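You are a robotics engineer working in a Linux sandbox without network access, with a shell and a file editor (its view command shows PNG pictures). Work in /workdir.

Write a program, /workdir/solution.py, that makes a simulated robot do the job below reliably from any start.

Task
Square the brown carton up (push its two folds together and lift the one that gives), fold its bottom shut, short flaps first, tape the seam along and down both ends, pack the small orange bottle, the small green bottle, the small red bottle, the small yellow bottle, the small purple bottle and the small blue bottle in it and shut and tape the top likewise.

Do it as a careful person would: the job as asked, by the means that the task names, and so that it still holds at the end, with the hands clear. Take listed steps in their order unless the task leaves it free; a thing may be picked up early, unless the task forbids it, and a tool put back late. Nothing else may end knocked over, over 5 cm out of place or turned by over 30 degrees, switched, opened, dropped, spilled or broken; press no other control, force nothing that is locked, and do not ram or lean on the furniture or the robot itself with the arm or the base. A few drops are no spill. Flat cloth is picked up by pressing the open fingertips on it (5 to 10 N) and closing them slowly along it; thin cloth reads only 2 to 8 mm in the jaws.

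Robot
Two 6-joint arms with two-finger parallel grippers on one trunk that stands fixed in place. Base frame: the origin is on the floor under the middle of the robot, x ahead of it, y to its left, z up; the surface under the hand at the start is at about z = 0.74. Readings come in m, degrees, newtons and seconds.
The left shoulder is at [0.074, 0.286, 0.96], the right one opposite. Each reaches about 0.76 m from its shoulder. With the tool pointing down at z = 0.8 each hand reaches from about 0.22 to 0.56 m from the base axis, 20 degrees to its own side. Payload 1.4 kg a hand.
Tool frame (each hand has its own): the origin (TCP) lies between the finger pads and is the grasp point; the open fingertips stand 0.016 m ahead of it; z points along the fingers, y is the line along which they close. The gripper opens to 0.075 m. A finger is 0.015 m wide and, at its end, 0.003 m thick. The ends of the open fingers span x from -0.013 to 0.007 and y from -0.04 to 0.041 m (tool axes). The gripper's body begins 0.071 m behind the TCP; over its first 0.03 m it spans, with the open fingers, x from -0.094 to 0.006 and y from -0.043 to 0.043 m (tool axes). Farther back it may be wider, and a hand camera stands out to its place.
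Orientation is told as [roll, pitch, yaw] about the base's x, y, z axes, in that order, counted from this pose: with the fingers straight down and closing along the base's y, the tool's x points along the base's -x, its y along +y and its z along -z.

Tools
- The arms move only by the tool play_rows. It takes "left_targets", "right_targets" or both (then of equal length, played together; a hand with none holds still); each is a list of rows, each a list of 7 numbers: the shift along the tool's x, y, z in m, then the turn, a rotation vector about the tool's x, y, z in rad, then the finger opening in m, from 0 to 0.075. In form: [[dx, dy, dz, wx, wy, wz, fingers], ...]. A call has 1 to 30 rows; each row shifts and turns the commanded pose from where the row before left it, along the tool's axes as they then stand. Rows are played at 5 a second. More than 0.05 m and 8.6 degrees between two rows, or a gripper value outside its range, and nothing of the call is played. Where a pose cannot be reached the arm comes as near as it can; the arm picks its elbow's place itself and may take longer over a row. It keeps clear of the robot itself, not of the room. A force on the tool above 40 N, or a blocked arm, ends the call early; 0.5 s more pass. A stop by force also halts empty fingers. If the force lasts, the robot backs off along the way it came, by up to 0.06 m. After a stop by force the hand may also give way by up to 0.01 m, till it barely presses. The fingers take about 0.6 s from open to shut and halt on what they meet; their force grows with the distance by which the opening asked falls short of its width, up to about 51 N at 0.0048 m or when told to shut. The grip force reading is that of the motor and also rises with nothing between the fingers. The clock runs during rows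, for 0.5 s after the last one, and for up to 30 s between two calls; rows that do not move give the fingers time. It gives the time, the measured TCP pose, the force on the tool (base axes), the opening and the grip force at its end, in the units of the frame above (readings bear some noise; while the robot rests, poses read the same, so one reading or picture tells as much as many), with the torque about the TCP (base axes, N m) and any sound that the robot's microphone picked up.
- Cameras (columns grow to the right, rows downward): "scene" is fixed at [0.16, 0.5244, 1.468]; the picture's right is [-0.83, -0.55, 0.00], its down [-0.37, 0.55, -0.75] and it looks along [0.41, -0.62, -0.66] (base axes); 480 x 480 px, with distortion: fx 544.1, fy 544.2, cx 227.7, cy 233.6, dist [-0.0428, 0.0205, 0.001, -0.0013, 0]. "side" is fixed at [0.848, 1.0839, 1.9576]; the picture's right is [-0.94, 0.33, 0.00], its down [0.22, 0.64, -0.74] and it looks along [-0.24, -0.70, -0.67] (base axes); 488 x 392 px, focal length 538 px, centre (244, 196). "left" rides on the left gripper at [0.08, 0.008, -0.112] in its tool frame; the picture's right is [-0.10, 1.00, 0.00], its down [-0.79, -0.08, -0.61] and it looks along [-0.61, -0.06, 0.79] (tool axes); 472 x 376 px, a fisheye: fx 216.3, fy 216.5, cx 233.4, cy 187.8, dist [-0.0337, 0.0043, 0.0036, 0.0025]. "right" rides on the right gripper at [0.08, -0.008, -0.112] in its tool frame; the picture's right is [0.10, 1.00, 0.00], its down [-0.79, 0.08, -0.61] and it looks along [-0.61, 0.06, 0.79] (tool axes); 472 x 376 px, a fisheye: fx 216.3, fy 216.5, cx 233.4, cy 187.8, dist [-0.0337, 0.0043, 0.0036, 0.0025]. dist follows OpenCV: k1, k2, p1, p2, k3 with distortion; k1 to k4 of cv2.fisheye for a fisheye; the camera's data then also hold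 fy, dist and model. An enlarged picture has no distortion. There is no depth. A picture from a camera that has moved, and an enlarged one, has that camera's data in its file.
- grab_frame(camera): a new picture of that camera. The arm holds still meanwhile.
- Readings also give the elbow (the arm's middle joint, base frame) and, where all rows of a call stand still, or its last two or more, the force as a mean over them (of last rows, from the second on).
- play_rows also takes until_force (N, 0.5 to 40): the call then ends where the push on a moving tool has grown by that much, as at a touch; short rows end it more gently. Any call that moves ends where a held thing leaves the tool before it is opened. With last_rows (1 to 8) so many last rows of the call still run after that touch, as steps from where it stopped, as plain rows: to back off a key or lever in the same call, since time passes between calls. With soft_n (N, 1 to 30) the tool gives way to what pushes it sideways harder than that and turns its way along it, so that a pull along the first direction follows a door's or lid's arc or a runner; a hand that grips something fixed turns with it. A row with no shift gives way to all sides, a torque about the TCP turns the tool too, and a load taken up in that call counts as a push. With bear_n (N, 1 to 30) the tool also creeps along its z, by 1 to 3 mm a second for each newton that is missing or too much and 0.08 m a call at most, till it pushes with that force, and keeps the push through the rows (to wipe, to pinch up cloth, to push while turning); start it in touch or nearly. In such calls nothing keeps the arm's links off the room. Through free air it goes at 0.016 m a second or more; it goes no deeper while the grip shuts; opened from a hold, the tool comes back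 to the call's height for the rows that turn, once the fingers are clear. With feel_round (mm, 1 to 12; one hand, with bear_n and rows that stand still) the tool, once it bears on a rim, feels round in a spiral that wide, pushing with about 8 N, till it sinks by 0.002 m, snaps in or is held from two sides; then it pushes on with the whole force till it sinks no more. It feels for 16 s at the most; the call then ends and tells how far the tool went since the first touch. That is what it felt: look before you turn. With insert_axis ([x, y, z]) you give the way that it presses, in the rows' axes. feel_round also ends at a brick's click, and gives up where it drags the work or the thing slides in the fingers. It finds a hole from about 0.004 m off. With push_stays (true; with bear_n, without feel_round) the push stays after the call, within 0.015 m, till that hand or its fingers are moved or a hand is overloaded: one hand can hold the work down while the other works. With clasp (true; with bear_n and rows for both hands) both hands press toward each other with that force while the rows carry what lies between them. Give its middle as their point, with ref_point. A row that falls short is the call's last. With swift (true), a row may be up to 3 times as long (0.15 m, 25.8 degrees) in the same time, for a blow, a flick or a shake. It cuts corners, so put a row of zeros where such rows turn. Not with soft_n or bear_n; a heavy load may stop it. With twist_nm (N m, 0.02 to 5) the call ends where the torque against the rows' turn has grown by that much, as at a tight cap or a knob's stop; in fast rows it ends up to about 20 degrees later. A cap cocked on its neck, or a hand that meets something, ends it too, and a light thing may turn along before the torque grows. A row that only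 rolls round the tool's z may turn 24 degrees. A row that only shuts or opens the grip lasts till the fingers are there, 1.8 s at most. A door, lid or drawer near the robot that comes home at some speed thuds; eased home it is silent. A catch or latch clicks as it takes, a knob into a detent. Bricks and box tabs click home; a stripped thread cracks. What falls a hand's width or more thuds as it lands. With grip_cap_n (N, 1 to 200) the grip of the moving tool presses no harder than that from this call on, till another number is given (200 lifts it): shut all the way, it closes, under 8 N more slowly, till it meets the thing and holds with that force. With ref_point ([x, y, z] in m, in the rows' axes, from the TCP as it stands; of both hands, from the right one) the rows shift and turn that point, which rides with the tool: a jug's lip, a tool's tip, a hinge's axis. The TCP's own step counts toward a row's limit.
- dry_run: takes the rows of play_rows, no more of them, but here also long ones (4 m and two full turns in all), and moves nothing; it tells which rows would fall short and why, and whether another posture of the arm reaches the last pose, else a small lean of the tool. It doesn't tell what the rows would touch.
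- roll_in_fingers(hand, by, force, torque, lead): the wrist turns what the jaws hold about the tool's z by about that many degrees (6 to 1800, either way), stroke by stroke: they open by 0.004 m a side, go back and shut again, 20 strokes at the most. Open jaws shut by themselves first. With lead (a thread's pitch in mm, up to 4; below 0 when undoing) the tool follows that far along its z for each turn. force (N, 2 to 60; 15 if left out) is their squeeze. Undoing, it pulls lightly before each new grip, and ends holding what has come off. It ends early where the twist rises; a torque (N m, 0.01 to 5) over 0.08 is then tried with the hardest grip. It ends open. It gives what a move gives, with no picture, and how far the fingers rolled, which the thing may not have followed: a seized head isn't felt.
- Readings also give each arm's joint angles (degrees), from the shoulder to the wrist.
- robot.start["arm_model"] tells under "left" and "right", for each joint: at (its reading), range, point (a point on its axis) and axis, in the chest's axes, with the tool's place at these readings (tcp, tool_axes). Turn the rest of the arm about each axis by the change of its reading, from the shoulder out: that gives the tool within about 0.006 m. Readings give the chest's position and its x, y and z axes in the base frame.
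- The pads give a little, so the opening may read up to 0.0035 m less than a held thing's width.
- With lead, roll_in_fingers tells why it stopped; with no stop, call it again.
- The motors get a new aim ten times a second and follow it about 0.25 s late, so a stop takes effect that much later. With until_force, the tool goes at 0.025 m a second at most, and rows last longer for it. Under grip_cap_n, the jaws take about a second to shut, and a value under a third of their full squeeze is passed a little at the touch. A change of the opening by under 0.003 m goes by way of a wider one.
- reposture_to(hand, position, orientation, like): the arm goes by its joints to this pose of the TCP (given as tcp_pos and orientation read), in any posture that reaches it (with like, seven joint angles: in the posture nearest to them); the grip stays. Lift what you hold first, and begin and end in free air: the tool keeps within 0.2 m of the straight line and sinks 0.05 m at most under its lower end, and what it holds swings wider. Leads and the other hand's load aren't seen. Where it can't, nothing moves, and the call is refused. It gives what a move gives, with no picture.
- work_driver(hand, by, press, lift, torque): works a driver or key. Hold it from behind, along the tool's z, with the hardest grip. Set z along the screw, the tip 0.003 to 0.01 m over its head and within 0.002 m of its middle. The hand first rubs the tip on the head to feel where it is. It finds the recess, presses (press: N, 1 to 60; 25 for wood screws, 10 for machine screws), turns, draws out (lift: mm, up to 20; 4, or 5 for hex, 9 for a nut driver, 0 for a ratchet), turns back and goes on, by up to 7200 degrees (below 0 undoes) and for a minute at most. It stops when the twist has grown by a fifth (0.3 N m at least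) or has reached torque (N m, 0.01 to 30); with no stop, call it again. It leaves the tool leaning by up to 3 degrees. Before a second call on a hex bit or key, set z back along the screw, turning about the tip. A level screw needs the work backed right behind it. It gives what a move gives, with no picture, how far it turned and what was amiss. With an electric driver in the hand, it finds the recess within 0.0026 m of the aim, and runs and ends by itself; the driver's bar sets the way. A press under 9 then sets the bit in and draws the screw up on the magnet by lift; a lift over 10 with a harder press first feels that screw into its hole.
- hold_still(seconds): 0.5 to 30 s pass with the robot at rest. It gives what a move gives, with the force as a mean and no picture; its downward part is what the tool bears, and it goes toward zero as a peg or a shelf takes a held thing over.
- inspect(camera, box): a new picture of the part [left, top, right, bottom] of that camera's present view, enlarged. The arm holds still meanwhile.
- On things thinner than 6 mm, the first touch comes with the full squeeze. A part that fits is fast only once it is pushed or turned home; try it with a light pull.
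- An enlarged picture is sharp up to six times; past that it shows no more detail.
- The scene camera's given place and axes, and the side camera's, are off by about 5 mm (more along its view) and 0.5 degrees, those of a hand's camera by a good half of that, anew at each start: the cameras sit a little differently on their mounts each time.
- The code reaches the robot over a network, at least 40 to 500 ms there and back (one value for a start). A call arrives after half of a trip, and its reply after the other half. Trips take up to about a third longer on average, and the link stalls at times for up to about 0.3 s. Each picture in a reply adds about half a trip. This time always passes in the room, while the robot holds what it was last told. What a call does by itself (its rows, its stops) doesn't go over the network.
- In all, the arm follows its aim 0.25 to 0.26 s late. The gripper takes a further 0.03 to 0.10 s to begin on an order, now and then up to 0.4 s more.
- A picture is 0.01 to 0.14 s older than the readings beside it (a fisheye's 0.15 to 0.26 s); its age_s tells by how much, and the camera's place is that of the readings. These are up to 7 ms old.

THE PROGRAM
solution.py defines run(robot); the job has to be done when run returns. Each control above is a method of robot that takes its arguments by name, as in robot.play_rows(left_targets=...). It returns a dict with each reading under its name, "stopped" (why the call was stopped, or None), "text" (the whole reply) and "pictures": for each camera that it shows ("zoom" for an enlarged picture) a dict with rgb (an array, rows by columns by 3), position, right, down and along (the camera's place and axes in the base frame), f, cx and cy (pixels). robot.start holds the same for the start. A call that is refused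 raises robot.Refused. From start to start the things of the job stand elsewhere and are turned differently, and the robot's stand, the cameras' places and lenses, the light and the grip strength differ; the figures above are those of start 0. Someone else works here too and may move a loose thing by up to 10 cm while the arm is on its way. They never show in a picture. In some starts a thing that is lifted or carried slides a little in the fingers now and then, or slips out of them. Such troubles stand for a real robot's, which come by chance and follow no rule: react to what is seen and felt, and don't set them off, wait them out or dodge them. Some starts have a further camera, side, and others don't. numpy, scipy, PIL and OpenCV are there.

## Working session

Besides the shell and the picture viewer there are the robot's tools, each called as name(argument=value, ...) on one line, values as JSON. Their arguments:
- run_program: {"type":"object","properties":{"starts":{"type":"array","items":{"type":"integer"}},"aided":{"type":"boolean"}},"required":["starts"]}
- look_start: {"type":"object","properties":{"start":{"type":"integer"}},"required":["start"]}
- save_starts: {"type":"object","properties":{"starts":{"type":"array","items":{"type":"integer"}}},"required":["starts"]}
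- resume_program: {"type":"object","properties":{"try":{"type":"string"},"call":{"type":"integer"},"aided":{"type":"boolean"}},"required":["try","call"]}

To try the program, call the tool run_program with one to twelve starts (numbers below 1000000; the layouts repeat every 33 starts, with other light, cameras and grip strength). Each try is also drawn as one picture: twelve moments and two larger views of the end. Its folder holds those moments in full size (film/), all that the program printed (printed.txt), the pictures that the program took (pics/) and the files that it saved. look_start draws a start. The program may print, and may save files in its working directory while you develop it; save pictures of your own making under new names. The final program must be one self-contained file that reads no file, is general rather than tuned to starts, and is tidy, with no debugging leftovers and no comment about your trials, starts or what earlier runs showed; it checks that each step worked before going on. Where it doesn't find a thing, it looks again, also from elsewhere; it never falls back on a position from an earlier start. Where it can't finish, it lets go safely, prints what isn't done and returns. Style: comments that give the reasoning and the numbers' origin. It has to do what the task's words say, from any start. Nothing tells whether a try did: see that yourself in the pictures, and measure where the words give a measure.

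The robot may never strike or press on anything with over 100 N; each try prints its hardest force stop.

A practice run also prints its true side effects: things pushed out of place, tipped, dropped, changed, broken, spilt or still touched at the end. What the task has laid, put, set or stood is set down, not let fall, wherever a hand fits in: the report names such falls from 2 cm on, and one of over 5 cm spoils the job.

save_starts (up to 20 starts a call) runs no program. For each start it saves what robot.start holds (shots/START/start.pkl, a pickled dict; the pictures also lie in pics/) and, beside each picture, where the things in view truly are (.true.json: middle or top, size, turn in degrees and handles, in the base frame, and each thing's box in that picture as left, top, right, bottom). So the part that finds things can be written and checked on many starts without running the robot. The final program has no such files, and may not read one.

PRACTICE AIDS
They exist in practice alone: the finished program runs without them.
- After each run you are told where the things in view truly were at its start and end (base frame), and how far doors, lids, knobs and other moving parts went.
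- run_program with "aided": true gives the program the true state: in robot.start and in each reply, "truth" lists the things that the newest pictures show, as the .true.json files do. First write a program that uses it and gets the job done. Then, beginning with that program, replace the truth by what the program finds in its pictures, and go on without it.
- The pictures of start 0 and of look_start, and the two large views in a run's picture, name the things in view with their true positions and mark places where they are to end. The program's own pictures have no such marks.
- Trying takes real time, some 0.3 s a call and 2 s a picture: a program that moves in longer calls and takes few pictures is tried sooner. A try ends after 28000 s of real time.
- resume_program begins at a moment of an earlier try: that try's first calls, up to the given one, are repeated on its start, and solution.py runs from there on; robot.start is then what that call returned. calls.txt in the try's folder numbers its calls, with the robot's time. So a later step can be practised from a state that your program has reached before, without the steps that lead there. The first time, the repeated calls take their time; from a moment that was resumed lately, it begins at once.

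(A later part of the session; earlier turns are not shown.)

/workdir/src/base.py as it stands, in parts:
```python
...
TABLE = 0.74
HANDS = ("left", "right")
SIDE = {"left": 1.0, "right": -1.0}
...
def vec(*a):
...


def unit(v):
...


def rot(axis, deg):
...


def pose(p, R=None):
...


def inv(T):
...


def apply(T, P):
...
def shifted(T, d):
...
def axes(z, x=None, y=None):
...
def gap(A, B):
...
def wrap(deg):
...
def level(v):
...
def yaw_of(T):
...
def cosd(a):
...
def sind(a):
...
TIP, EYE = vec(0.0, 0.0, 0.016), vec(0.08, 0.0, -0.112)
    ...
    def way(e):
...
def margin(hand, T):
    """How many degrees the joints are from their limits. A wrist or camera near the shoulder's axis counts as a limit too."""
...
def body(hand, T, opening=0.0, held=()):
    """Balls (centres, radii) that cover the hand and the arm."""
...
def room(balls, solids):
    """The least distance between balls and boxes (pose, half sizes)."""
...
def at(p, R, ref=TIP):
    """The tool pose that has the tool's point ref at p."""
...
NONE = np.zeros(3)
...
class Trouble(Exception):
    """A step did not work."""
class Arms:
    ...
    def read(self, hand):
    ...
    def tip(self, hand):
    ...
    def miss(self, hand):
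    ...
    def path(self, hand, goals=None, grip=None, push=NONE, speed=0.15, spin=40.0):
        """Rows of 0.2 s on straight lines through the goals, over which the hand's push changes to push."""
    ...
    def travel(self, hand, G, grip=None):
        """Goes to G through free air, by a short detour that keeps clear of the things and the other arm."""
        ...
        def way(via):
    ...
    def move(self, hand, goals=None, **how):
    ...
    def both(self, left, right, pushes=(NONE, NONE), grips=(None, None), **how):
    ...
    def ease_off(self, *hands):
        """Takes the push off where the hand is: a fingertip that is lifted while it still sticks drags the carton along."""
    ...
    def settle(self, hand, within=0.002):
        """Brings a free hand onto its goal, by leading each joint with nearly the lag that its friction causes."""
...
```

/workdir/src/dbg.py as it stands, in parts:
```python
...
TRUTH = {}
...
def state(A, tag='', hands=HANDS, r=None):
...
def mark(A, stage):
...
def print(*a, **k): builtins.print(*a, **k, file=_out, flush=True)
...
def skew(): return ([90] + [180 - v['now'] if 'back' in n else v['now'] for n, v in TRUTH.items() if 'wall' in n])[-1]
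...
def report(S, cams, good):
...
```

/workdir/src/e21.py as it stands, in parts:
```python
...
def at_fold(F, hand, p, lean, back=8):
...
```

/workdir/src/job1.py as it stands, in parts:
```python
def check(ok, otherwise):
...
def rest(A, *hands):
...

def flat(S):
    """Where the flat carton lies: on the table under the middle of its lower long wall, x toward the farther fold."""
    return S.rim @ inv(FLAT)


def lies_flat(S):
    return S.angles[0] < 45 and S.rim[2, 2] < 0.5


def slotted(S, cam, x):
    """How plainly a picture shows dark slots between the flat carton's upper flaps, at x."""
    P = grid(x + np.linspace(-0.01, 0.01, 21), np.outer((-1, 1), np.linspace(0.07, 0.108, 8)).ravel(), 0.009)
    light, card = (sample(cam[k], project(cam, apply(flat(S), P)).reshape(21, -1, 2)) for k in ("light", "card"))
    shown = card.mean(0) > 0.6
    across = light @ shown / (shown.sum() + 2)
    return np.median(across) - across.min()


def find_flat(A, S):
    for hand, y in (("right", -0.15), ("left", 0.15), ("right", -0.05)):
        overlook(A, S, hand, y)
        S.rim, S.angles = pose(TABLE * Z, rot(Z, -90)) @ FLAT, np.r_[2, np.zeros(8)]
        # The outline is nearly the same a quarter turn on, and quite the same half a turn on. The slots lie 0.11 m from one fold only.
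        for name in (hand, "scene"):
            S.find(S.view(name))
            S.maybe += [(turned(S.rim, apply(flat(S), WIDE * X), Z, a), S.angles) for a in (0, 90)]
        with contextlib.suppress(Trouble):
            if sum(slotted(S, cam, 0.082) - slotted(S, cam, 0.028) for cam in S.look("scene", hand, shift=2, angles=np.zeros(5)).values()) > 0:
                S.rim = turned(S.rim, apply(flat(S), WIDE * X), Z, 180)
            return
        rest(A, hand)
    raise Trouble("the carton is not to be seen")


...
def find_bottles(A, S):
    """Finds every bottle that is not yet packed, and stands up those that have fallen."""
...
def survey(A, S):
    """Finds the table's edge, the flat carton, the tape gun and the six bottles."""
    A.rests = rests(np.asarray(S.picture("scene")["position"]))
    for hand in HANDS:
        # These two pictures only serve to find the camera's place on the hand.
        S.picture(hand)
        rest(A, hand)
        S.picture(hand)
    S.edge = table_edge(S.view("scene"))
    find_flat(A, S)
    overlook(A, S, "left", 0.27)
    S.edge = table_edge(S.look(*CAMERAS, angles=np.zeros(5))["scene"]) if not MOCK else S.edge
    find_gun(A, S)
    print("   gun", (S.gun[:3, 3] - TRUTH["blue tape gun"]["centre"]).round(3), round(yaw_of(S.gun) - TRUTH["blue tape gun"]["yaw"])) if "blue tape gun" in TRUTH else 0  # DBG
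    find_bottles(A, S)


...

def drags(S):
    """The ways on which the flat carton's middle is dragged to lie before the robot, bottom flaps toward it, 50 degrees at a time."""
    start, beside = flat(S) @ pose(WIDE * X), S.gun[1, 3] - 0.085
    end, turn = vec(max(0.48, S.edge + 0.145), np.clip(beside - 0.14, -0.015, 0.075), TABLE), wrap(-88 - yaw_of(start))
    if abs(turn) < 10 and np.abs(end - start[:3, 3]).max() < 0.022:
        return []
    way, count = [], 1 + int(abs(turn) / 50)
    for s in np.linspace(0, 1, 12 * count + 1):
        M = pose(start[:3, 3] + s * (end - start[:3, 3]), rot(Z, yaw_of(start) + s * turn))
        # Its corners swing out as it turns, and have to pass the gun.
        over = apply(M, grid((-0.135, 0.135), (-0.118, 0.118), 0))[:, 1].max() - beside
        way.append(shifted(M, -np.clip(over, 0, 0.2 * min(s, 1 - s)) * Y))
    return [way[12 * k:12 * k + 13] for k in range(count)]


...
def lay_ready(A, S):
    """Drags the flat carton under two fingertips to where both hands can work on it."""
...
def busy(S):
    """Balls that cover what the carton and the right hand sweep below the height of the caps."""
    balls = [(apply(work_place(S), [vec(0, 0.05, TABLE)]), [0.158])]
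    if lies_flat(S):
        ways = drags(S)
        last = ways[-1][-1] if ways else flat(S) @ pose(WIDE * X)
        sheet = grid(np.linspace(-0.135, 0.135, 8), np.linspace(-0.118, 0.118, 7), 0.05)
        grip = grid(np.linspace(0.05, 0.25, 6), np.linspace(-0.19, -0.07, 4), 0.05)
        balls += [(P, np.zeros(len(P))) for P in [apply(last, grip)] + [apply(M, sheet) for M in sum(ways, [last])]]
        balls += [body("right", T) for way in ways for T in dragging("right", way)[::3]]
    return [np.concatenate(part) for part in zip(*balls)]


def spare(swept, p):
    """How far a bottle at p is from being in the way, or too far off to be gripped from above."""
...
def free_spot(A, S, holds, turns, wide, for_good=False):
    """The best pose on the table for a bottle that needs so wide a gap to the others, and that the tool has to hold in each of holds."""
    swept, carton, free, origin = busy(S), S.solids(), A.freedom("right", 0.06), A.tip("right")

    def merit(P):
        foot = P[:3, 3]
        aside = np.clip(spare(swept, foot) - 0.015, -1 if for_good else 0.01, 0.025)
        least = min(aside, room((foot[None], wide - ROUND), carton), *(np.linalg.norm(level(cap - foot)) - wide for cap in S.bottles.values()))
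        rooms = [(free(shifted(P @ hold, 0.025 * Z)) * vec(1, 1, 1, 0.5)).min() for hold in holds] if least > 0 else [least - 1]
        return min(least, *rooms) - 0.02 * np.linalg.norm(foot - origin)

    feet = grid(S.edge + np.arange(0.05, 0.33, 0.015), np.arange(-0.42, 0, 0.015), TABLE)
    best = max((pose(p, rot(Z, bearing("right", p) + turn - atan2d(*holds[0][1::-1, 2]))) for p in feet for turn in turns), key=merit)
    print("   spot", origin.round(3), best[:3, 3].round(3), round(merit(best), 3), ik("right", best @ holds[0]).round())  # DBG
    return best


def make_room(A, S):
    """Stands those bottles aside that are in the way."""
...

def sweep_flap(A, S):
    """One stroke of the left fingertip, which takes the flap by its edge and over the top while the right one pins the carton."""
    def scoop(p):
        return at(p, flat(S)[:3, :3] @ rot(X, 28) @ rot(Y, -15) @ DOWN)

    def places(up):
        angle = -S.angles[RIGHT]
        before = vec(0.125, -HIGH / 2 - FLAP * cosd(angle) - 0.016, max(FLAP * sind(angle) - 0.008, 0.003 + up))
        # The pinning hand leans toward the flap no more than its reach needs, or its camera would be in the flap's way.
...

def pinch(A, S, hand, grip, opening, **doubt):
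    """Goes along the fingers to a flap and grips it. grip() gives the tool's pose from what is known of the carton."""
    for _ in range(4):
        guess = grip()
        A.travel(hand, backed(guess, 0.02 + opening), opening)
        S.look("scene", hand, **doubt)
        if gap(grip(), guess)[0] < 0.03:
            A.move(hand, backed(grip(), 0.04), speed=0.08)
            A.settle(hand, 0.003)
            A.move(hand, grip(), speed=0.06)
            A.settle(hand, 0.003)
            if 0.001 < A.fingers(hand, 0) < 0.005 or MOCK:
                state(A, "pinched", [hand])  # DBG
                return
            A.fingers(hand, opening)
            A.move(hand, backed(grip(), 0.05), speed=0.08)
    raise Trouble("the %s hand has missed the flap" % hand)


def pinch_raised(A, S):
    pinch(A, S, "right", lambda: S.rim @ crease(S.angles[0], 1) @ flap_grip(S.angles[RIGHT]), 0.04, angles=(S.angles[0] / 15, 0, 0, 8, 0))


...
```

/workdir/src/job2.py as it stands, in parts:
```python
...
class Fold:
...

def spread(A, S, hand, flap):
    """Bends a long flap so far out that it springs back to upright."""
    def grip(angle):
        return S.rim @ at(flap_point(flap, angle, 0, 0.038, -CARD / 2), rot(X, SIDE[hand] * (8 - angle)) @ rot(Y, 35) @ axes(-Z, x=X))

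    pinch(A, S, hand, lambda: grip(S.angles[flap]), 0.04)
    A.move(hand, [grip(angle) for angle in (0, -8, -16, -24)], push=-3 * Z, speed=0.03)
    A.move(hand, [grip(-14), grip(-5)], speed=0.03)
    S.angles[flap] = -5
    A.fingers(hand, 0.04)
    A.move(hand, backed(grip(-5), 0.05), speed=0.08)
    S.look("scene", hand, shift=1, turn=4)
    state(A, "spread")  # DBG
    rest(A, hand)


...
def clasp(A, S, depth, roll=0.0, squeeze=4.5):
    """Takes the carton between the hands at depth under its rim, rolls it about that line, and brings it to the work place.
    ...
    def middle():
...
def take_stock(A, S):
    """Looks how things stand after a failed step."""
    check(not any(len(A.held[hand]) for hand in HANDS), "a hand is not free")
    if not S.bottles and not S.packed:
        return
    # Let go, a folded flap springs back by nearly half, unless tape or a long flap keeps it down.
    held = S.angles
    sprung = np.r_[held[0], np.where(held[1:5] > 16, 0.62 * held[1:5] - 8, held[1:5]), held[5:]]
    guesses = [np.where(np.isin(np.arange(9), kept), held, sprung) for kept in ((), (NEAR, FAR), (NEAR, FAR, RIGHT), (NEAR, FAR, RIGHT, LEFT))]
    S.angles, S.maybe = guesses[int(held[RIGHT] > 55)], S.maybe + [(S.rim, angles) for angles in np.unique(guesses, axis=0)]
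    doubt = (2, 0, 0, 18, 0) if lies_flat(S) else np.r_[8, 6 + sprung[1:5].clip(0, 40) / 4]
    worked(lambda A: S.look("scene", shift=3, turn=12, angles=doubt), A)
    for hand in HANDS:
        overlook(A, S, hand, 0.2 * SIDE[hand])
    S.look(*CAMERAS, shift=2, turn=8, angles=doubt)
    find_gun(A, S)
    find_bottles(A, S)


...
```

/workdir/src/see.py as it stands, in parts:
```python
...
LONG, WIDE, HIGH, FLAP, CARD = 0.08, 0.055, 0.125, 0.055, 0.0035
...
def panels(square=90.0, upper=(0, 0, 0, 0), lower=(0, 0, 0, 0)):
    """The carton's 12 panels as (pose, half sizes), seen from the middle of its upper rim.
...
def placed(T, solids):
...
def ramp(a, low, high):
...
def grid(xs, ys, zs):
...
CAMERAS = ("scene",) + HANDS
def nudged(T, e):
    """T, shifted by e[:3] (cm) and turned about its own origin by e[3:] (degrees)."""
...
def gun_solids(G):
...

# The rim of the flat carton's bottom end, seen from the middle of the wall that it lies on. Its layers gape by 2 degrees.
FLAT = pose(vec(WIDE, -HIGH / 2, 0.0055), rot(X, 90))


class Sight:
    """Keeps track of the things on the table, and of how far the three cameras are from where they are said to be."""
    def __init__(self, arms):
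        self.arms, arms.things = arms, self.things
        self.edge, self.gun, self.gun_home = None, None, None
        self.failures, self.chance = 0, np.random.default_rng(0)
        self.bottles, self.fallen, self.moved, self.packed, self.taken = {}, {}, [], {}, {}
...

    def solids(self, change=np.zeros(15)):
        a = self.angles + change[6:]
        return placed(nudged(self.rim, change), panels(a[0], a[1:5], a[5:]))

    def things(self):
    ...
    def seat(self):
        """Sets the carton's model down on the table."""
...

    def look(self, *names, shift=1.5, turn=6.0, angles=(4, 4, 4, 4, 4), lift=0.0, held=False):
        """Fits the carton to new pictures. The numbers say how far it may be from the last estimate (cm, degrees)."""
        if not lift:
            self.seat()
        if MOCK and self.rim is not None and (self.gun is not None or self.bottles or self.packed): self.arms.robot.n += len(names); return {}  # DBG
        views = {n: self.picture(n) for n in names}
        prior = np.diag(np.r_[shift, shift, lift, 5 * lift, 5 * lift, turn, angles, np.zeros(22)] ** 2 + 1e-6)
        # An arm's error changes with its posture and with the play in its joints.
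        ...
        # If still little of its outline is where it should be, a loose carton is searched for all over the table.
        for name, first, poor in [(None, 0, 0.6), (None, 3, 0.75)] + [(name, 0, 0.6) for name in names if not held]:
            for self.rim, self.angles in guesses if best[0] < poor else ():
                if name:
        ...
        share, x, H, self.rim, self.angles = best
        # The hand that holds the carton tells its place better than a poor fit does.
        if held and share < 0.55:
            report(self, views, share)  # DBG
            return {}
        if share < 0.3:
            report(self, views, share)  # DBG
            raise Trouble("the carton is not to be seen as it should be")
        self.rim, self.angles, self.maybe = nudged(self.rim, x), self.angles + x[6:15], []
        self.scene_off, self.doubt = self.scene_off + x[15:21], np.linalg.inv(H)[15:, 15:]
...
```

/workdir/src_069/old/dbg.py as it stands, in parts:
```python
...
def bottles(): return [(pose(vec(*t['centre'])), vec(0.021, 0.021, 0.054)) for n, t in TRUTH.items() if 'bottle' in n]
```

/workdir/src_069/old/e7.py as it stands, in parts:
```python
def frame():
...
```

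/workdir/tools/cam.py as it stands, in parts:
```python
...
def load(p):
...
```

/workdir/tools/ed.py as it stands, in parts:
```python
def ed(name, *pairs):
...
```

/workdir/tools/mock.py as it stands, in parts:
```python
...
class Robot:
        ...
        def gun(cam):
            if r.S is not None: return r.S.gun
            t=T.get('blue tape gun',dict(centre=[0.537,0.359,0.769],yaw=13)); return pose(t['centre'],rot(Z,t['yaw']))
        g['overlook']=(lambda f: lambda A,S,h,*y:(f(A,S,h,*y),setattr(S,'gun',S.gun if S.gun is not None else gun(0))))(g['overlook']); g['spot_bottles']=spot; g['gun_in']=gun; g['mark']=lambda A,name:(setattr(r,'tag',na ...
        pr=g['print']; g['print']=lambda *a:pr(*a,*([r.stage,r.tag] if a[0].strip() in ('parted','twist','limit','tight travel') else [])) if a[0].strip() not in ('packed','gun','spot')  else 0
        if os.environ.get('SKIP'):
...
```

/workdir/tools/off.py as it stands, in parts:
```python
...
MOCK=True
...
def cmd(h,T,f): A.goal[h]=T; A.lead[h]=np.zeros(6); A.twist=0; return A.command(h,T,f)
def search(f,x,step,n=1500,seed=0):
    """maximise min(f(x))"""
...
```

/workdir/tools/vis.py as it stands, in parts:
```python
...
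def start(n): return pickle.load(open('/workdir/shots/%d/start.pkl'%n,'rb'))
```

```bash
cd /workdir; mkdir -p src/old; mv src/e20.py src/e21.py src/old/; cd tools; python3 - <<'EOF'
from ed import ed
import re
p='/workdir/src/job1.py'; s=open(p).read()
i=s.index('def sweep_flap'); 
pinch=s[s.index('def pinch(A'):s.index('def pinch_raised')]
new='''def at_fold(hand, p, lean, back=8):
    """A fingertip at p, seen from flat(). The wrist leans away from the carton and back toward the robot, and the fingers close across the fold."""
    return at(p, rot(Y, -SIDE[hand] * lean) @ rot(X, back) @ axes(-Z, x=-Y))


class Squaring:
    """Pushes the lying carton's two folds together and lifts the left one, which is the one that gives.

    The right fingertip stands on the table as a stop for the right fold. The left one takes its fold round the lower crease,
    so the carton comes to lie on a short wall. The angle a tells how far round that fold is.
    """

    def __init__(self, S):
        self.S, self.A, self.first, self.back = S, S.arms, S.angles[0], 24
        # A carton that is half open already lies on its short wall, and is pushed by the wall on top.
        self.start = self.first if S.rim[2, 0] < -0.5 else 0.0
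        # With this opening the right hand's inner finger meets the fold's upper layer, which gives the push its lever.
        self.opening = (0.0095, 0.012, 0.0075)[S.failures % 3]

    def left(self, a, off=0.002):
        p = vec(LONG - 2 * LONG * cosd(a), 0, 2 * LONG * sind(a) + off) + (vec(0.025, 0, 0.005) if self.start else NONE)
        return at_fold("left", p, np.interp(a, (0, 10, 26, 60, 90, 135), (25, 27, 40, 30, 20, 15)), np.interp(a, (40, 135), (8, self.back)))

    def right(self, a):
        # A right fold that stands off the table has to slide down the finger first, so that leans less till then.
        lean = 35 if self.start else 35 - 17 * ramp(self.first, 5, 12) * ramp(a, self.first + 25, self.first + 5)
        return at_fold("right", vec(LONG + 2 * WIDE + 0.003, 0, 0.004), lean)

    def beside(self, up, out):
        return [shifted(flat(self.S) @ shifted(T(self.start), side * out * X), up * Z) for T, side in ((self.left, -1), (self.right, 1))]

    def push(self, a):
        """The folds yield at 0.5 N m, which takes over 20 N while the carton is flat. Up to square, the push points at the right fold."""
        size = np.interp(a, (0, 10, 24, 28, 34, 50, 90, 110, 135), (9, 14, 26, 26, 17, 12, 11, 7, 5.5))
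        slope = max(np.interp(a, (0, 28, 60, 82, 110, 135), (0, 16.6, 41, 68, 80, 93)), 48 if self.start else 0)
        return min(size, np.interp(self.first, (4, 20), (26, 12))) * self.frame[:3, :3] @ vec(cosd(slope), 0, -sind(slope))

    def play(self, angles, shares=1.0, hands=HANDS):
        pushes = [share * self.push(a) for a, share in np.broadcast(angles, shares)]
        paths = {"left": [(self.frame @ self.left(a), 0, push) for a, push in zip(angles, pushes)],
                 "right": [(self.frame @ self.right(a), self.opening, -0.85 * level(push) - (4 + 0.3 * np.linalg.norm(push)) * Z) for a, push in zip(angles, pushes)]}
        self.A.play({hand: paths[hand] for hand in hands}, 18.5)
        self.S.rim, self.S.angles[0] = self.frame @ lying(max(angles[-1], self.first), angles[-1]), max(angles[-1], self.first)
        state(self.A, "a%d th=%.1f span %.0f" % (angles[-1], skew(), 1000 * self.span()))  # DBG

    def span(self):
        return np.linalg.norm(self.A.tip("left") - self.A.tip("right"))

    def lift(self, begin, end, count, hands=HANDS):
        A, push = self.A, self.push(end)
        if end > self.start:
            self.play(np.linspace(max(begin, self.start), end, count + 1)[1:], hands=hands)
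            # A fingertip that has slipped off runs ahead of its place by 3 to 6 mm for each newton of its push.
            check(-A.miss("left") @ unit(push) < 0.012 + 0.0012 * np.linalg.norm(push), "the left fingertip has slipped off its fold")
            along = self.frame[:3, 1]
            A.trim["left"] = np.clip((A.trim["left"] + 0.5 * A.miss("left")) @ along, -0.02, 0.02) * along

    def touch(self):
        A, S = self.A, self.S
        for hand, T, opening in zip(HANDS, self.beside(0.04 + 0.001 * (self.first - self.start), 0.018), (0, self.opening)):
            A.travel(hand, T, opening)
        guess = flat(S)
        S.look(*CAMERAS, angles=np.zeros(5))
        check(gap(flat(S), guess)[0] < 0.02, "the carton has been moved")
        A.both(*self.beside(0.013, 0.011), speed=0.06)
        for hand in HANDS:
            A.settle(hand, 0.003)
        A.both(*self.beside(0, 0.011), (-1.5 * Z, -6 * Z), speed=0.012)
        state(A, "down th=%.1f" % skew())  # DBG
        # The left fingertip slides the carton up to the stop, and slowly, for a flat carton is stiff.
        self.frame = flat(S) @ pose(0.011 * X)
        S.maybe = [(self.frame @ lying(a, a * (a > 46)), np.r_[a, np.zeros(8)]) for a in (2, 14, 26, 38, 52, 64, 76, 90)]
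        if not self.start:
            A.play({"left": A.path("left", self.frame @ shifted(self.left(0), -0.004 * X), push=self.push(0), speed=0.006),
                    "right": [(A.goal["right"], self.opening, -6 * Z - 0.85 * share * self.push(0)) for share in np.linspace(0, 1, 15)]})
            state(A, "touch th=%.1f span %.0f" % (skew(), 1000 * self.span()))  # DBG

    def open(self):
        """Lifts the fold till the carton is square. By 52 degrees the folds are 0.026 m closer together, if the carton has given."""
        span = self.span()
        for part in ((0, 12, 9), (12, 28, 15), (28, 52, 11)):
            self.lift(*part)
        if self.first < 10 and self.span() > span - 0.01 and not MOCK:
            self.play(np.linspace(50, 0, 20), 0.45)
            raise Trouble("the carton's folds have not given")
        self.lift(52, 82, 10)

    def overbend(self):
        """Held 45 degrees past square for 20 s, the folds spring back to square. The right hand has to make way for that."""
        A, outward = self.A, self.frame[:3, 0]
        A.ease_off("right")
        A.move("right", [shifted(A.goal["right"], d) for d in (0.03 * outward + 0.09 * Z, 0.14 * outward + 0.17 * Z)])
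        for part in ((82, 106, 8), (106, 135, 9)):
            self.lift(*part, ["left"])
        A.robot.hold_still(seconds=20)
        A.play({"left": [(self.frame @ self.left(131 - 45 * s, 0.002 + 0.008 * s ** 3), 0, (4 * s * s - 4) * rot(self.frame[:3, 1], 20 - 20 * s) @ Z)
                         for s in np.linspace(0, 1, 14)]})
        state(A, "back th=%.1f" % skew())  # DBG
        self.S.rim, self.S.angles[0] = self.frame @ lying(90, 90), 90
        A.ease_off("left")
        A.move("left", shifted(A.goal["left"], 0.04 * Z - 0.04 * outward), speed=0.06)

    def run(self):
        self.touch()
        # At the stroke's far end the left wrist has to lean back the more, the farther off that is.
        self.back = max((24, 30, 36, 42), key=lambda back: min(margin("left", self.frame @ at_fold("left", apply(self.left(135), TIP), 15, back)), 10))
        self.open()
        self.overbend()


def square_up(A, S):
    """Opens the flat carton into a square tube, and stands that up with its bottom end on top."""
    if not lies_open(S) and S.angles[0] < 81:
        clasp(A, S, 0.05, -90, 3.5)
    if lies_open(S) and S.angles[0] < 84:
        make_room(A, S)
        lay_ready(A, S)
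        mark(A, "1ready")  # DBG
        Squaring(S).run()
        S.look(*CAMERAS, angles=(4, 0, 0, 0, 0))
        state(A, "rest th=%.1f" % skew(), [])  # DBG
        check(S.angles[0] > 84, "the carton has sprung back")
    if lies_open(S):
        clasp(A, S, 0.05, 90, 3.5)
    state(A, "square th=%.1f" % skew(), [])  # DBG
    check(not lies_open(S) and abs(S.angles[0] - 90) < 10, "the carton does not stand square")
'''
s=s[:i]+new
open(p,'w').write(s)
pinch=pinch.replace(', **doubt):',"):").replace(', **doubt)',')')
ed('job2.py','def spread(A, S',pinch+'def spread(A, S',
   'doubt = (2, 0, 0, 18, 0) if lies_flat(S) else','doubt = (5, 0, 0, 0, 0) if lies_open(S) else')
ed('job1.py','''def flat(S):
    """Where the flat carton lies: on the table under the middle of its lower long wall, x toward the farther fold."""
    return S.rim @ inv(FLAT)


def lies_flat(S):
    return S.angles[0] < 45 and S.rim[2, 2] < 0.5
''','''def flat(S):
    """Where the lying carton is while it is flat: on the table under the middle of its lower long wall, x toward the farther fold."""
    crease = apply(S.rim @ inv(lying(S.angles[0], 0)), vec(LONG, 0, CARD))
    return at(level(crease) + TABLE * Z, axes(Z, y=-S.rim[:3, 2]), LONG * X)


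def lying(square, tipped):
    """The rim of the carton's bottom end, seen from flat(), when the carton is tipped about the crease between its two lower walls."""
    return pose(vec(LONG, -HIGH / 2, CARD), rot(Y, tipped) @ rot(X, 90)) @ pose(vec(WIDE * cosd(square) - LONG, WIDE * sind(square), 0))


def lies_open(S):
    """Whether the carton lies on a wall with both its ends open."""
    return S.rim[2, 2] < 0.5 and S.angles[5] < 45


def lies_flat(S):
    return lies_open(S) and S.angles[0] < 25
''',
'''        S.rim, S.angles = pose(TABLE * Z, rot(Z, -90)) @ FLAT, np.r_[2, np.zeros(8)]
''','''        # The flat carton's layers gape by 2 degrees.
        S.rim, S.angles = pose(TABLE * Z, rot(Z, -90)) @ lying(2, 0), np.r_[2, np.zeros(8)]
''')
ed('see.py','''# The rim of the flat carton's bottom end, seen from the middle of the wall that it lies on. Its layers gape by 2 degrees.
FLAT = pose(vec(WIDE, -HIGH / 2, 0.0055), rot(X, 90))


''','',
'''    def solids(self, change=np.zeros(15)):
        a = self.angles + change[6:]
        return placed(nudged(self.rim, change), panels(a[0], a[1:5], a[5:]))
''','''    def changed(self, change):
        """The carton's rim and angles after a change. While it lies on a short wall, it is the long walls that turn."""
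        return nudged(self.rim, change) @ pose(NONE, rot(Z, -change[6] * (abs(self.rim[2, 0]) > 0.5))), self.angles + change[6:15]

    def solids(self, change=np.zeros(15)):
        rim, a = self.changed(change)
        return placed(rim, panels(a[0], a[1:5], a[5:]))
''',
', lift=0.0, held=False):','):','''        if not lift:
            self.seat()
''','''        self.seat()
''','np.r_[shift, shift, lift, 5 * lift, 5 * lift, turn','np.r_[shift, shift, 0, 0, 0, turn',' for name in names if not held]',' for name in names]',
'''        # The hand that holds the carton tells its place better than a poor fit does.
        if held and share < 0.55:
            report(self, views, share)  # DBG
            return {}
''','',
'self.rim, self.angles, self.maybe = nudged(self.rim, x), self.angles + x[6:15], []','(self.rim, self.angles), self.maybe = self.changed(x), []')
EOF
cd ..; grep -n "lies_flat\|crease(" src/job*.py | cut -c1-150; tools/dev 2; cd tools; cat > /tmp/g.py <<'EOF'
from off import *
import glob,re
L={}
for f in sorted(glob.glob('/workdir/runs/0[56]*/marks.pkl')):
    n=int(re.search(r'start(\d+)',f).group(1))%33
    try: m=pickle.load(open(f,'rb'))
    except Exception as e: continue
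    for v in (m.values() if isinstance(m,dict) else m):
        s=v['sight'] if isinstance(v,dict) else v[-1]
        if s.get('gun') is not None and s.get('gun_home') is None and len(s['bottles'])==6 and not s['moved']:
            L.setdefault(n,s); break
pickle.dump(L,open('/tmp/L.pkl','wb'))
for n in sorted(L):
    s=L[n]; print(n, round(s['edge'],2), s['gun'][:2,3].round(2), round(yaw_of(s['gun'])), s['rim'][:2,3].round(2), round(yaw_of(s['rim'])), sorted(round(p[1],2) for p in s['bottles'].values()))
EOF
python3 - < /tmp/g.py | sed 's/np.float64//g; s/[()]//g'
```

```text
src/job1.py:83:def lies_flat(S):
src/job1.py:123:    others = gun_solids(S.gun) + ([] if lies_flat(S) else S.solids())
src/job1.py:142:    others = [[bottle_solid(cap)] for cap in S.bottles.values()] + ([] if lies_flat(S) else [S.solids()])
src/job1.py:329:    if lies_flat(S):
src/job1.py:365:        amiss = [colour for colour, cap in S.bottles.items() if spare(swept, cap) < (0.022 if lies_flat(S) and colour not in S.moved eTraceback (most recent call last):
  File "<stdin>", line 10, in <module>
KeyError: 'moved'
```

```bash
cd /workdir/tools; sed -i "s/not s\['moved'\]/not s.get('moved')/" /tmp/g.py; python3 - < /tmp/g.py | sed 's/np.float64//g; s/[()]//g; s/0\././g; s/,//g'
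```

```text
0 .3 [.52 .34] 4 [.38 .05] -71 [-.32 -.29 -.27 -.21 -.16 -.14]
1 .23 [.46 .29] -2 [.32 .  ] -97 [-.42 -.27 -.24 -.23 -.19 -.19]
2 .25 [.49 .27] -5 [ .47 -.05] -16 [-.42 -.37 -.28 -.22 -.17 -.14]
3 .31 [.53 .32] 8 [.42 .01] -65 [-.31 -.27 -.22 -.16 -.15 .01]
4 .32 [.55 .35] -5 [ .42 -.02] -85 [-.42 -.34 -.29 -.22 -.18 -.18]
5 .35 [.55 .36] 12 [.42 .06] -89 [-.32 -.31 -.24 -.16 -.16 .02]
6 .25 [.45 .28] 2 [.32 .03] -107 [-.4 -.33 -.31 -.24 -.19 -.06]
7 .4 [.65 .45] 3 [.46 .16] -89 [-.23 -.15 -.12 -.12 -.05 -.03]
8 .25 [.43 .29] 21 [.36 .  ] -88 [-.36 -.33 -.26 -.21 -.2 -.18]
9 .3 [.51 .22] 4 [ .46 -.06] -53 [-.41 -.37 -.28 -.27 -.22 -.19]
10 .26 [.49 .25] 5 [.46 .02] -129 [-.39 -.37 -.34 -.33 -.26 -.22]
11 .25 [.47 .32] 8 [ .42 -.03] -47 [-.33 -.27 -.24 -.18 -.16 -.13]
12 .24 [.41 .31] 5 [.33 .08] -118 [-.36 -.27 -.24 -.2 -.19 -.15]
13 .3 [.51 .28] 11 [ .36 -.01] -113 [-.35 -.34 -.27 -.2 -.19 -.19]
14 .25 [.44 .25] -1 [ .45 -.1 ] -2 [-.46 -.39 -.37 -.34 -.3 -.23]
15 .26 [.46 .26] 4 [ .33 -.01] -107 [-.36 -.33 -.26 -.25 -.18 -.17]
16 .26 [.46 .24] 7 [ .34 -.04] -123 [-.47 -.39 -.35 -.34 -.28 -.26]
17 .35 [.55 .34] 6 [.45 .05] -67 [-.28 -.25 -.2 -.18 -.12 -.05]
18 .31 [.52 .41] 10 [.37 .15] -104 [-.25 -.14 -.12 -.1 -.05 .07]
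19 .25 [.49 .36] -4 [.39 .07] -85 [-.25 -.24 -.18 -.15 -.14 -.13]
20 .31 [.5 .4] -1 [.48 .09] -52 [-.31 -.2 -.17 -.16 -.08 -.03]
21 .35 [.58 .4 ] 2 [.47 .06] -53 [-.29 -.28 -.21 -.18 -.17 -.09]
22 .25 [.44 .39] 4 [.26 .1 ] -118 [-.32 -.21 -.17 -.15 -.12 -.07]
23 .3 [.49 .34] 16 [ .41 -.05] -53 [-.31 -.3 -.29 -.19 -.19 -.19]
24 .25 [.46 .33] 1 [.33 .06] -77 [-.34 -.23 -.23 -.18 -.13 -.12]
25 .42 [.58 .36] 9 [.42 .06] -89 [-.33 -.28 -.26 -.15 -.11 -.04]
26 .3 [.54 .31] 7 [.39 .08] -90 [-.29 -.26 -.19 -.19 -.14 -.1]
27 .25 [.51 .39] 4 [ .4  -.01] -60 [-.31 -.24 -.18 -.15 -.14 -.12]
28 .3 [.53 .27] -1 [ .43 -.05] -85 [-.34 -.32 -.27 -.23 -.21 -.14]
29 .29 [.52 .31] 8 [.44 .03] -110 [-.34 -.27 -.2 -.18 -.16 -.05]
30 .35 [.54 .4 ] 4 [.57 .19] 89 [-.26 -.2 -.2 -.13 -.09 -.06]
31 .35 [.57 .43] 6 [.41 .19] -175 [-.23 -.21 -.2 -.14 -.12 -.04]
32 .25 [.48 .41] 9 [.31 .13] -71 [-.31 -.21 -.13 -.12 -.11 .05]
```

```bash
cd /workdir/tools; cat > /tmp/g2.py <<'EOF'
from off import *
L=pickle.load(open('/tmp/L.pkl','rb'))
def setup(x,y,yaw=-88):
    F=pose(vec(x,y,TABLE),rot(Z,yaw))@pose(-WIDE*X); S.rim,S.angles=F@lying(2,0),np.r_[2,np.zeros(8)]; Q=Squaring(S); Q.frame=F@pose(.011*X); return Q
def clear(Q,G): return min(room(body('left',T),gun_solids(G)) for T in (Q.beside(0,.011)[0],Q.beside(.04,.018)[0],Q.frame@Q.left(12),shifted(Q.frame@Q.left(26),-.03*Z)))
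for n in (9,16,10,14,15,2,28,13,25,7,17,0,12,8,22):
    s=L[n]; out=[]
    for x in (0.40,0.43,0.46):
        x=max(x,s['edge']+.13)
        y=max([y for y in np.arange(-.1,.25,.005) if all(clear(setup(x,yy),s['gun'])>.015 for yy in (y,y-.03,y-.06))])
        out.append('%.2f %.3f d%.3f'%(x,y,s['gun'][1,3]-y))
    print(n,' | '.join(out))
for x in (.40,.43,.48,.55):
  for y in (-.05,0,.05,.1,.14):
    Q=setup(x,y); Q.back=max((24, 30, 36, 42), key=lambda back: min(margin("left", Q.frame @ at_fold("left", apply(Q.left(135), TIP), 15, back)), 10))
    print(x,y,Q.back,'L',[round(margin('left',cmd('left',Q.frame@Q.left(a),Q.push(a)))) for a in (0,26,50,82,110,135)],[round(margin('left',Q.frame@Q.left(a))) for a in (0,26,82,110,135)],'R',round(margin('right',Q.frame@Q.right(0))),round(margin('right',cmd('right',Q.frame@Q.right(0),-.85*level(Q.push(26))-11*Z))),round(margin('right',shifted(Q.frame@Q.right(0),.17*Z-.14*Y))))
EOF
python3 - < /tmp/g2.py | sed 's/,//g'
```

```text
9 0.43 0.245 d-0.029 | 0.43 0.245 d-0.029 | 0.46 0.245 d-0.029
16 0.40 -0.080 d0.323 | 0.43 -0.080 d0.323 | 0.46 -0.080 d0.323
10 0.40 0.245 d0.005 | 0.43 -0.070 d0.320 | 0.46 -0.070 d0.320
14 0.40 -0.075 d0.321 | 0.43 -0.075 d0.321 | 0.46 -0.075 d0.321
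15 0.40 -0.060 d0.318 | 0.43 -0.065 d0.323 | 0.46 -0.065 d0.323
2 0.40 0.245 d0.023 | 0.43 -0.050 d0.318 | 0.46 -0.055 d0.323
28 0.43 0.245 d0.023 | 0.43 0.245 d0.023 | 0.46 -0.050 d0.318
13 0.43 -0.035 d0.318 | 0.43 -0.040 d0.323 | 0.46 -0.040 d0.323
25 0.55 0.035 d0.322 | 0.55 0.035 d0.322 | 0.55 0.035 d0.322
7 0.53 0.180 d0.274 | 0.53 0.180 d0.274 | 0.53 0.180 d0.274
17 0.48 0.020 d0.322 | 0.48 0.020 d0.322 | 0.48 0.020 d0.322
0 0.43 0.065 d0.275 | 0.43 0.055 d0.285 | 0.46 0.020 d0.320
12 0.40 -0.010 d0.321 | 0.43 -0.010 d0.321 | 0.46 -0.005 d0.316
8 0.40 -0.030 d0.323 | 0.43 -0.025 d0.318 | 0.46 -0.030 d0.323
22 0.40 0.070 d0.324 | 0.43 0.070 d0.324 | 0.46 0.075 d0.319
0.4 -0.05 30 L [62 43 62 50 41 15] [63 55 51 43 13] R 53 41 15
0.4 0 24 L [59 39 59 50 43 41] [59 52 51 45 41] R 54 43 23
0.4 0.05 24 L [57 35 55 51 48 49] [57 50 52 50 52] R 56 46 30
0.4 0.1 24 L [55 33 53 51 51 55] [56 48 52 54 58] R 59 49 36
0.4 0.14 24 L [53 33 51 50 53 59] [55 47 51 55 62] R 61 52 41
0.43 -0.05 36 L [61 42 62 49 42 13] [69 54 52 42 11] R 53 41 12
0.43 0 24 L [59 38 58 47 40 24] [67 52 48 42 22] R 54 43 20
0.43 0.05 24 L [57 35 55 48 45 46] [65 50 50 47 49] R 56 46 27
0.43 0.1 24 L [55 33 52 49 49 53] [63 48 50 51 56] R 58 49 33
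0.43 0.14 24 L [54 33 48 48 51 56] [62 47 49 53 60] R 60 51 38
0.48 -0.05 42 L [60 41 59 46 24 0] [64 54 49 22 -3] R 53 41 4
0.48 0 36 L [58 38 57 47 44 26] [63 51 49 45 24] R 54 43 13
0.48 0.05 24 L [57 35 52 42 38 27] [61 50 43 40 25] R 56 45 20
0.48 0.1 24 L [55 34 47 43 43 46] [58 48 44 45 50] R 57 48 26
0.48 0.14 24 L [54 34 43 43 45 51] [55 44 44 48 54] R 59 50 30
0.55 -0.05 42 L [34 40 29 2 0 0] [35 46 1 -59 -101] R 30 33 -87
0.55 0 42 L [45 38 42 28 8 0] [45 48 25 7 -12] R 33 36 -49
0.55 0.05 36 L [47 36 40 37 22 14] [46 43 34 20 12] R 30 33 -23
0.55 0.1 30 L [44 34 35 35 31 25] [44 37 37 28 23] R 22 24 -7
0.55 0.14 24 L [39 28 30 30 28 24] [40 30 32 26 22] R 13 14 0
```

```bash
cd /workdir/tools; python3 - <<'EOF'
from ed import ed
ed('job1.py','''def drags(S):
    """The ways on which the flat carton's middle is dragged to lie before the robot, bottom flaps toward it, 50 degrees at a time."""
    start, beside = flat(S) @ pose(WIDE * X), S.gun[1, 3] - 0.085
    end, turn = vec(max(0.48, S.edge + 0.145), np.clip(beside - 0.14, -0.015, 0.075), TABLE), wrap(-88 - yaw_of(start))
    if abs(turn) < 10 and np.abs(end - start[:3, 3]).max() < 0.022:
        return []
''','''# Points all over the flat carton, seen from its middle.
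SHEET = grid(np.linspace(-1, 1, 8) * (LONG + WIDE), np.linspace(-1, 1, 7) * (HIGH / 2 + FLAP), 0.01)


def at_fold(hand, p, lean, back=8):
    """A fingertip at p, in the axes of flat(). The wrist leans away from the carton and back to the robot; the fingers close across the fold."""
    return at(p, rot(Y, -SIDE[hand] * lean) @ rot(X, back) @ axes(-Z, x=-Y))


def last_lean(M):
    """The joints' margin as the left hand ends squaring a carton whose middle was at M, and how far its wrist has to lean back for that."""
    margins = {back: margin("left", M @ at_fold("left", vec(0.15, 0, 0.115), 15, back)) for back in (24, 30, 36)}
    return max(margins.values()), max(margins, key=lambda back: min(margins[back], 12))


def elbow_room(S, M):
    """The room for squaring a carton whose middle is at M: from the gun, from the table's edge, and in the joints, at 1 mm for a degree."""
    sheet, stop = apply(M, SHEET), M @ at_fold("right", vec(0.155, 0, 0.045), 35)
    swept = [(sheet, 0)] + [body("left", M @ at_fold("left", p, lean)) for p, lean in ((vec(-0.15, 0, 0.002), 25), (vec(-0.12, 0, 0.04), 40))]
    joints = min(last_lean(M)[0], margin("right", stop))
    return min(*(room(balls, gun_solids(S.gun)) for balls in swept), sheet[:, 0].min() - S.edge + 0.045, joints / 1000)


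def squaring_site(S):
    """Where the flat carton's middle is to lie: with its bottom flaps toward the robot, and as far from the bottles as the gun allows."""
    def merit(M):
        least = min(elbow_room(S, M), elbow_room(S, shifted(M, vec(0.01, 0.01, 0))), 0.012)
        return 30 * least + M[1, 3] - 0.1 * abs(M[0, 3] - 0.44) - 0.0005 * abs(yaw_of(M) + 84)

    places = grid(np.maximum(S.edge + np.arange(0.11, 0.2, 0.02), 0.38), np.arange(-0.08, 0.125, 0.01), (-94, -84, -74, -66))
    return max((pose(vec(x, y, TABLE), rot(Z, yaw)) for x, y, yaw in places), key=merit)


def drags(S):
    """The ways on which the flat carton's middle is dragged to its site, 50 degrees at a time."""
    start, beside = flat(S) @ pose(WIDE * X), S.gun[1, 3] - 0.085
    end, turn = S.site[:3, 3], wrap(yaw_of(S.site) - yaw_of(start))
    if not lies_flat(S) or abs(turn) < 12 and np.abs(end - start[:3, 3]).max() < 0.025 and elbow_room(S, start) > min(elbow_room(S, S.site), 0.012) - 0.007:
        return []
''',
'''        over = apply(M, grid((-0.135, 0.135), (-0.118, 0.118), 0))[:, 1].max() - beside
        way.append(shifted(M, -np.clip(over, 0, 0.2 * min(s, 1 - s)) * Y))''',
'''        way.append(shifted(M, -np.clip(apply(M, SHEET)[:, 1].max() - beside, 0, 0.2 * min(s, 1 - s)) * Y))''',
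'''    if lies_flat(S):
        ways = drags(S)''','''    if lies_open(S):
        ways = drags(S)''',
'''        sheet = grid(np.linspace(-0.135, 0.135, 8), np.linspace(-0.118, 0.118, 7), 0.05)
        grip = grid(np.linspace(0.05, 0.25, 6), np.linspace(-0.19, -0.07, 4), 0.05)
        balls += [(P, np.zeros(len(P))) for P in [apply(last, grip)] + [apply(M, sheet) for M in sum(ways, [last])]]
''','''        # As it is squared the carton leans out 0.14 m past its right fold, and there it is also stood up.
        beyond = last @ pose(0.14 * X)
        balls += [(beyond[None, :3, 3], [0.158])] + [(apply(M, SHEET), np.zeros(len(SHEET))) for M in sum(ways, [last, beyond])]
''',
'''def at_fold(hand, p, lean, back=8):
    """A fingertip at p, seen from flat(). The wrist leans away from the carton and back toward the robot, and the fingers close across the fold."""
    return at(p, rot(Y, -SIDE[hand] * lean) @ rot(X, back) @ axes(-Z, x=-Y))


''','',
'''        A.move("right", [shifted(A.goal["right"], d) for d in (0.03 * outward + 0.09 * Z, 0.14 * outward + 0.17 * Z)])
''','''        A.move("right", shifted(A.goal["right"], 0.025 * outward + 0.06 * Z))
        rest(A, "right")
''',
'''        # At the stroke's far end the left wrist has to lean back the more, the farther off that is.
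        self.back = max((24, 30, 36, 42), key=lambda back: min(margin("left", self.frame @ at_fold("left", apply(self.left(135), TIP), 15, back)), 10))
''','',
'''        self.S, self.A, self.first, self.back = S, S.arms, S.angles[0], 24
''','''        self.S, self.A, self.first, self.frame = S, S.arms, S.angles[0], flat(S)
        self.back = last_lean(self.frame @ pose(WIDE * X))[1]
''',
'''        make_room(A, S)
        lay_ready(A, S)
        mark(A, "1ready")''','''        S.site = squaring_site(S) if S.failures else S.site
        make_room(A, S)
        lay_ready(A, S)
        mark(A, "1ready")''',
'''if "blue tape gun" in TRUTH else 0  # DBG
    find_bottles(A, S)''','''if "blue tape gun" in TRUTH else 0  # DBG
    S.site = squaring_site(S)
    find_bottles(A, S)''',
'np.arange(-0.42, 0, 0.015), TABLE)','np.arange(-0.45, 0, 0.015), TABLE)')
ed('see.py','self.edge, self.gun, self.gun_home = None, None, None','self.edge, self.site, self.gun, self.gun_home = None, None, None, None')
s=open('mock.py').read()
s=s.replace("t=T.get('blue tape gun',dict(centre=[0.537,0.359,0.769],yaw=13)); return pose(t['centre'],rot(Z,t['yaw']))","return pickle.load(open('/workdir/tools/L.pkl','rb'))[n%33]['gun']")
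open('mock.py','w').write(s)
EOF
cp /tmp/L.pkl .; ./dev 2; cat > /tmp/g3.py <<'EOF'
from off import *
import time
L=pickle.load(open('/tmp/L.pkl','rb'))
for n in sorted(L):
    s=L[n]; S.edge,S.gun,S.rim,S.angles,S.bottles=s['edge'],s['gun'],s['rim'],s['angles'],s['bottles']; t=time.time(); S.site=M=squaring_site(S); t=time.time()-t
    sw=busy(S); feet=grid(S.edge + np.arange(0.05, 0.33, 0.015), np.arange(-0.45, 0, 0.015), TABLE)
    print(n,'%.2f %.2f %.0f room %.0f back %d  drags %d amiss %d free %d  %.1fs'%(*M[:2,3],yaw_of(M),1000*elbow_room(S,M),last_lean(M)[1],len(drags(S)),sum(spare(sw,c)<.022 for c in S.bottles.values()),sum(spare(sw,p)>.025 for p in feet),t))
EOF
python3 - < /tmp/g3.py
```

```text
0 0.43 0.09 -84 room 14 back 24  drags 1 amiss 4 free 241  1.2s
1 0.40 0.03 -74 room 15 back 24  drags 1 amiss 4 free 203  1.3s
2 0.40 0.02 -84 room 14 back 24  drags 2 amiss 4 free 184  1.2s
3 0.48 0.06 -74 room 14 back 30  drags 1 amiss 4 free 207  1.2s
4 0.43 0.11 -84 room 14 back 24  drags 1 amiss 3 free 237  1.2s
5 0.46 0.09 -84 room 14 back 24  drags 1 amiss 5 free 194  1.2s
6 0.38 0.03 -74 room 14 back 24  drags 1 amiss 3 free 202  1.3s
7 0.51 0.12 -84 room 24 back 24  drags 1 amiss 6 free 138  1.3s
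8 0.40 0.02 -74 room 14 back 24  drags 1 amiss 4 free 185  1.2s
9 0.41 -0.04 -84 room 14 back 36  drags 1 amiss 5 free 94  1.3s
10 0.39 -0.01 -84 room 14 back 24  drags 1 amiss 3 free 147  1.3s
11 0.38 0.06 -84 room 14 back 24  drags 1 amiss 5 free 239  1.2s
12 0.39 0.05 -66 room 15 back 24  drags 2 amiss 3 free 235  1.3s
13 0.45 0.02 -74 room 14 back 30  drags 1 amiss 4 free 159  1.3s
14 0.38 -0.01 -74 room 14 back 24  drags 2 amiss 4 free 148  1.2s
15 0.41 -0.00 -74 room 14 back 24  drags 1 amiss 5 free 163  1.2s
16 0.38 -0.02 -84 room 14 back 24  drags 1 amiss 4 free 139  1.3s
17 0.46 0.08 -84 room 14 back 24  drags 1 amiss 6 free 180  1.2s
18 0.44 0.12 -84 room 15 back 24  drags 1 amiss 5 free 260  1.2s
19 0.40 0.11 -84 room 14 back 24  drags 1 amiss 4 free 296  1.2s
20 0.42 0.12 -84 room 19 back 24  drags 1 amiss 5 free 259  1.2s
21 0.46 0.12 -84 room 18 back 24  drags 1 amiss 5 free 201  1.2s
22 0.38 0.12 -74 room 17 back 24  drags 1 amiss 4 free 301  1.2s
23 0.45 0.07 -74 room 14 back 24  drags 1 amiss 3 free 219  1.2s
24 0.40 0.07 -74 room 14 back 24  drags 0 amiss 4 free 260  1.3s
25 0.53 0.03 -94 room 19 back 36  drags 1 amiss 6 free 87  1.4s
26 0.43 0.05 -84 room 14 back 24  drags 1 amiss 5 free 193  1.4s
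27 0.42 0.12 -84 room 14 back 24  drags 1 amiss 3 free 300  1.4s
28 0.43 0.02 -84 room 14 back 24  drags 1 amiss 4 free 160  1.3s
29 0.46 0.05 -74 room 14 back 30  drags 1 amiss 4 free 202  1.2s
30 0.46 0.12 -84 room 15 back 24  drags 4 amiss 5 free 207  1.3s
31 0.46 0.12 -84 room 24 back 24  drags 2 amiss 6 free 201  1.2s
32 0.40 0.12 -84 room 15 back 24  drags 1 amiss 5 free 300  1.3s
```

```bash
cd /workdir/tools; nproc; sed -i "s/not in ('packed','gun','spot')/not in ('packed','gun')/" mock.py; time ./mm 9 25 2>&1 | cut -c1-170; ./mm 16 12 2>&1 | cut -c1-170
```

```text
2
   anchored left 3 [0. 0.] None
   anchored right 8 [0. 0.] None
   spot [ 0.358 -0.273  0.858] [ 0.36 -0.39  0.74] 0.018 [-17.   8. 128.  25.  90.  -0.]
   spot [ 0.488 -0.217  0.858] [ 0.435 -0.405  0.74 ] 0.016 [-16.  22. 108.  29.  90.  -0.]
   spot [ 0.504 -0.371  0.858] [ 0.51 -0.39  0.74] 0.019 [-11.  36.  87.  37.  90.  -0.]
   spot [ 0.576 -0.261  0.858] [ 0.57  -0.345  0.74 ] 0.005 [-5. 49. 65. 46. 90. -0.]
   spot [ 0.6   -0.407  0.858] [ 0.57 -0.42  0.74] 0.01 [-13.  42.  80.  28.  90.   0.]
   call 75 after gripped green: arms, plate, things [ 516.   13. 1000.]
   spot [ 0.635 -0.186  0.858] [ 0.345 -0.45   0.74 ] -0.01 [-23.   4. 134.  16. 107.  31.]
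   call 87 after gripped purple: arms, plate, things [ 431.   -8. 1000.]
   call 88 after gripped purple: arms, plate, things [ 483.   -8. 1000.]
   call 89 after gripped purple: arms, plate, things [ 484.   -7. 1000.]
   call 90 after down: arms, plate, things [ 489.   -7. 1000.]
   call 91 after down: arms, plate, things [ 489.   -2. 1000.]
   call 92 after down: arms, plate, things [465.   2.  12.]
   twist 122 19 1ready a12 th=2.0 span 271
0surv(21 10) 1squa(21 17) 1read(13 17)
mock 9 ok 245 s 134 calls, cpu 22
   anchored left 3 [0. 0.] None
   call 0 after 0survey: arms, plate, things [ 332.  -74. 1000.]
   anchored right 7 [0. 0.] None
   call 0 after 0survey: arms, plate, things [ 456.  -47. 1000.]
   spot [ 0.463 -0.271  0.858] [ 0.468 -0.345  0.74 ] 0.018 [ -6.  27. 102.  31.  90.   0.]
   spot [ 0.471 -0.106  0.858] [ 0.558 -0.345  0.74 ] 0.015 [-5. 46. 70. 44. 90.  0.]
   spot [ 0.591 -0.254  0.858] [ 0.543 -0.42   0.74 ] 0.017 [-15.  47.  69.  47.  80. -30.]
   tight travel right 6 6 25 [array([ 26.,  18., 474.,  84.]), array([ 27.,  11., 512., 140.])] 1square_up gripped blue
   call 51 after gripped blue: arms, plate, things [ 521.   11. 1000.]
   call 52 after gripped blue: arms, plate, things [ 525.   14. 1000.]
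   call 53 after down: arms, plate, things [ 526.   15. 1000.]
   call 55 after down: arms, plate, things [522.  14.  14.]
   spot [ 0.637 -0.321  0.858] [ 0.453 -0.42   0.74 ] 0.016 [-17.  20. 115.  15.  90.   0.]
   call 64 after gripped green: arms, plate, things [ 501.   13. 1000.]
   spot [ 0.645 -0.148  0.859] [ 0.603 -0.3    0.74 ] -0.002 [ 0. 39. 89. 12. 90.  0.]
   spot [ 0.729 -0.035  0.861] [ 0.603 -0.39   0.74 ] -1.008 [ -9.  35. 112. -27.  90.   0.]
   call 95 after down: arms, plate, things [497.  63. -10.]
   twist 124 20 1ready a12 th=2.0 span 271
0surv(22 12) 1squa(21 10) 1read(22 15)
mock 25 ok 250 s 135 calls, cpu 26
   anchored left 3 [0. 0.] None
   anchored right 7 [0. 0.] None
   spot [ 0.295 -0.277  0.858] [ 0.301 -0.405  0.74 ] 0.018 [-26.  -2. 138.  27.  80. -31.]
   spot [ 0.355 -0.345  0.858] [ 0.376 -0.375  0.74 ] 0.019 [-13.  10. 125.  25.  90.  -0.]
   spot [ 0.371 -0.257  0.858] [ 0.481 -0.42   0.74 ] 0.016 [-17.  33.  92.  38.  80. -30.]
   call 59 after gripped blue: arms, plate, things [ 455.   12. 1000.]
   call 63 after down: arms, plate, things [513.  13.  14.]
   spot [ 0.452 -0.335  0.858] [ 0.571 -0.315  0.74 ] 0.009 [-2. 49. 65. 46. 90. -0.]
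   twist 105 19 1ready a12 th=2.0 span 271
0surv(23 12) 1squa(21 24) 1read(22 17)
mock 16 ok 207 s 119 calls, cpu 16
   anchored left 3 [0. 0.] None
   anchored right 8 [0. 0.] None
   spot [ 0.378 -0.193  0.858] [ 0.332 -0.285  0.74 ] 0.018 [  3.  -1. 137.  24.  90.   0.]
   spot [ 0.488 -0.245  0.858] [ 0.527 -0.285  0.74 ] 0.018 [ 2. 38. 84. 38. 90. -0.]
   spot [ 0.515 -0.148  0.858] [ 0.542 -0.36   0.74 ] 0.016 [-7. 42. 76. 41. 90.  0.]
   call 69 after down: arms, plate, things [ 6. 77. 40.]
   call 71 after dragged: arms, plate, things [ 8. 78. 69.]
   call 73 after dragged: arms, plate, things [ 1. 85. 74.]
   call 92 after dragged: arms, plate, things [ 2. 86. 72.]
   twist 107 19 1ready touch th=2.0 span 277
   twist 108 20 1ready a12 th=2.0 span 271
0surv(21 10) 1squa(22 15) 1read(21 17)
mock 12 ok 199 s 118 calls, cpu 16
real	0m26.208s
user	0m47.202s
sys	0m0.553s
```

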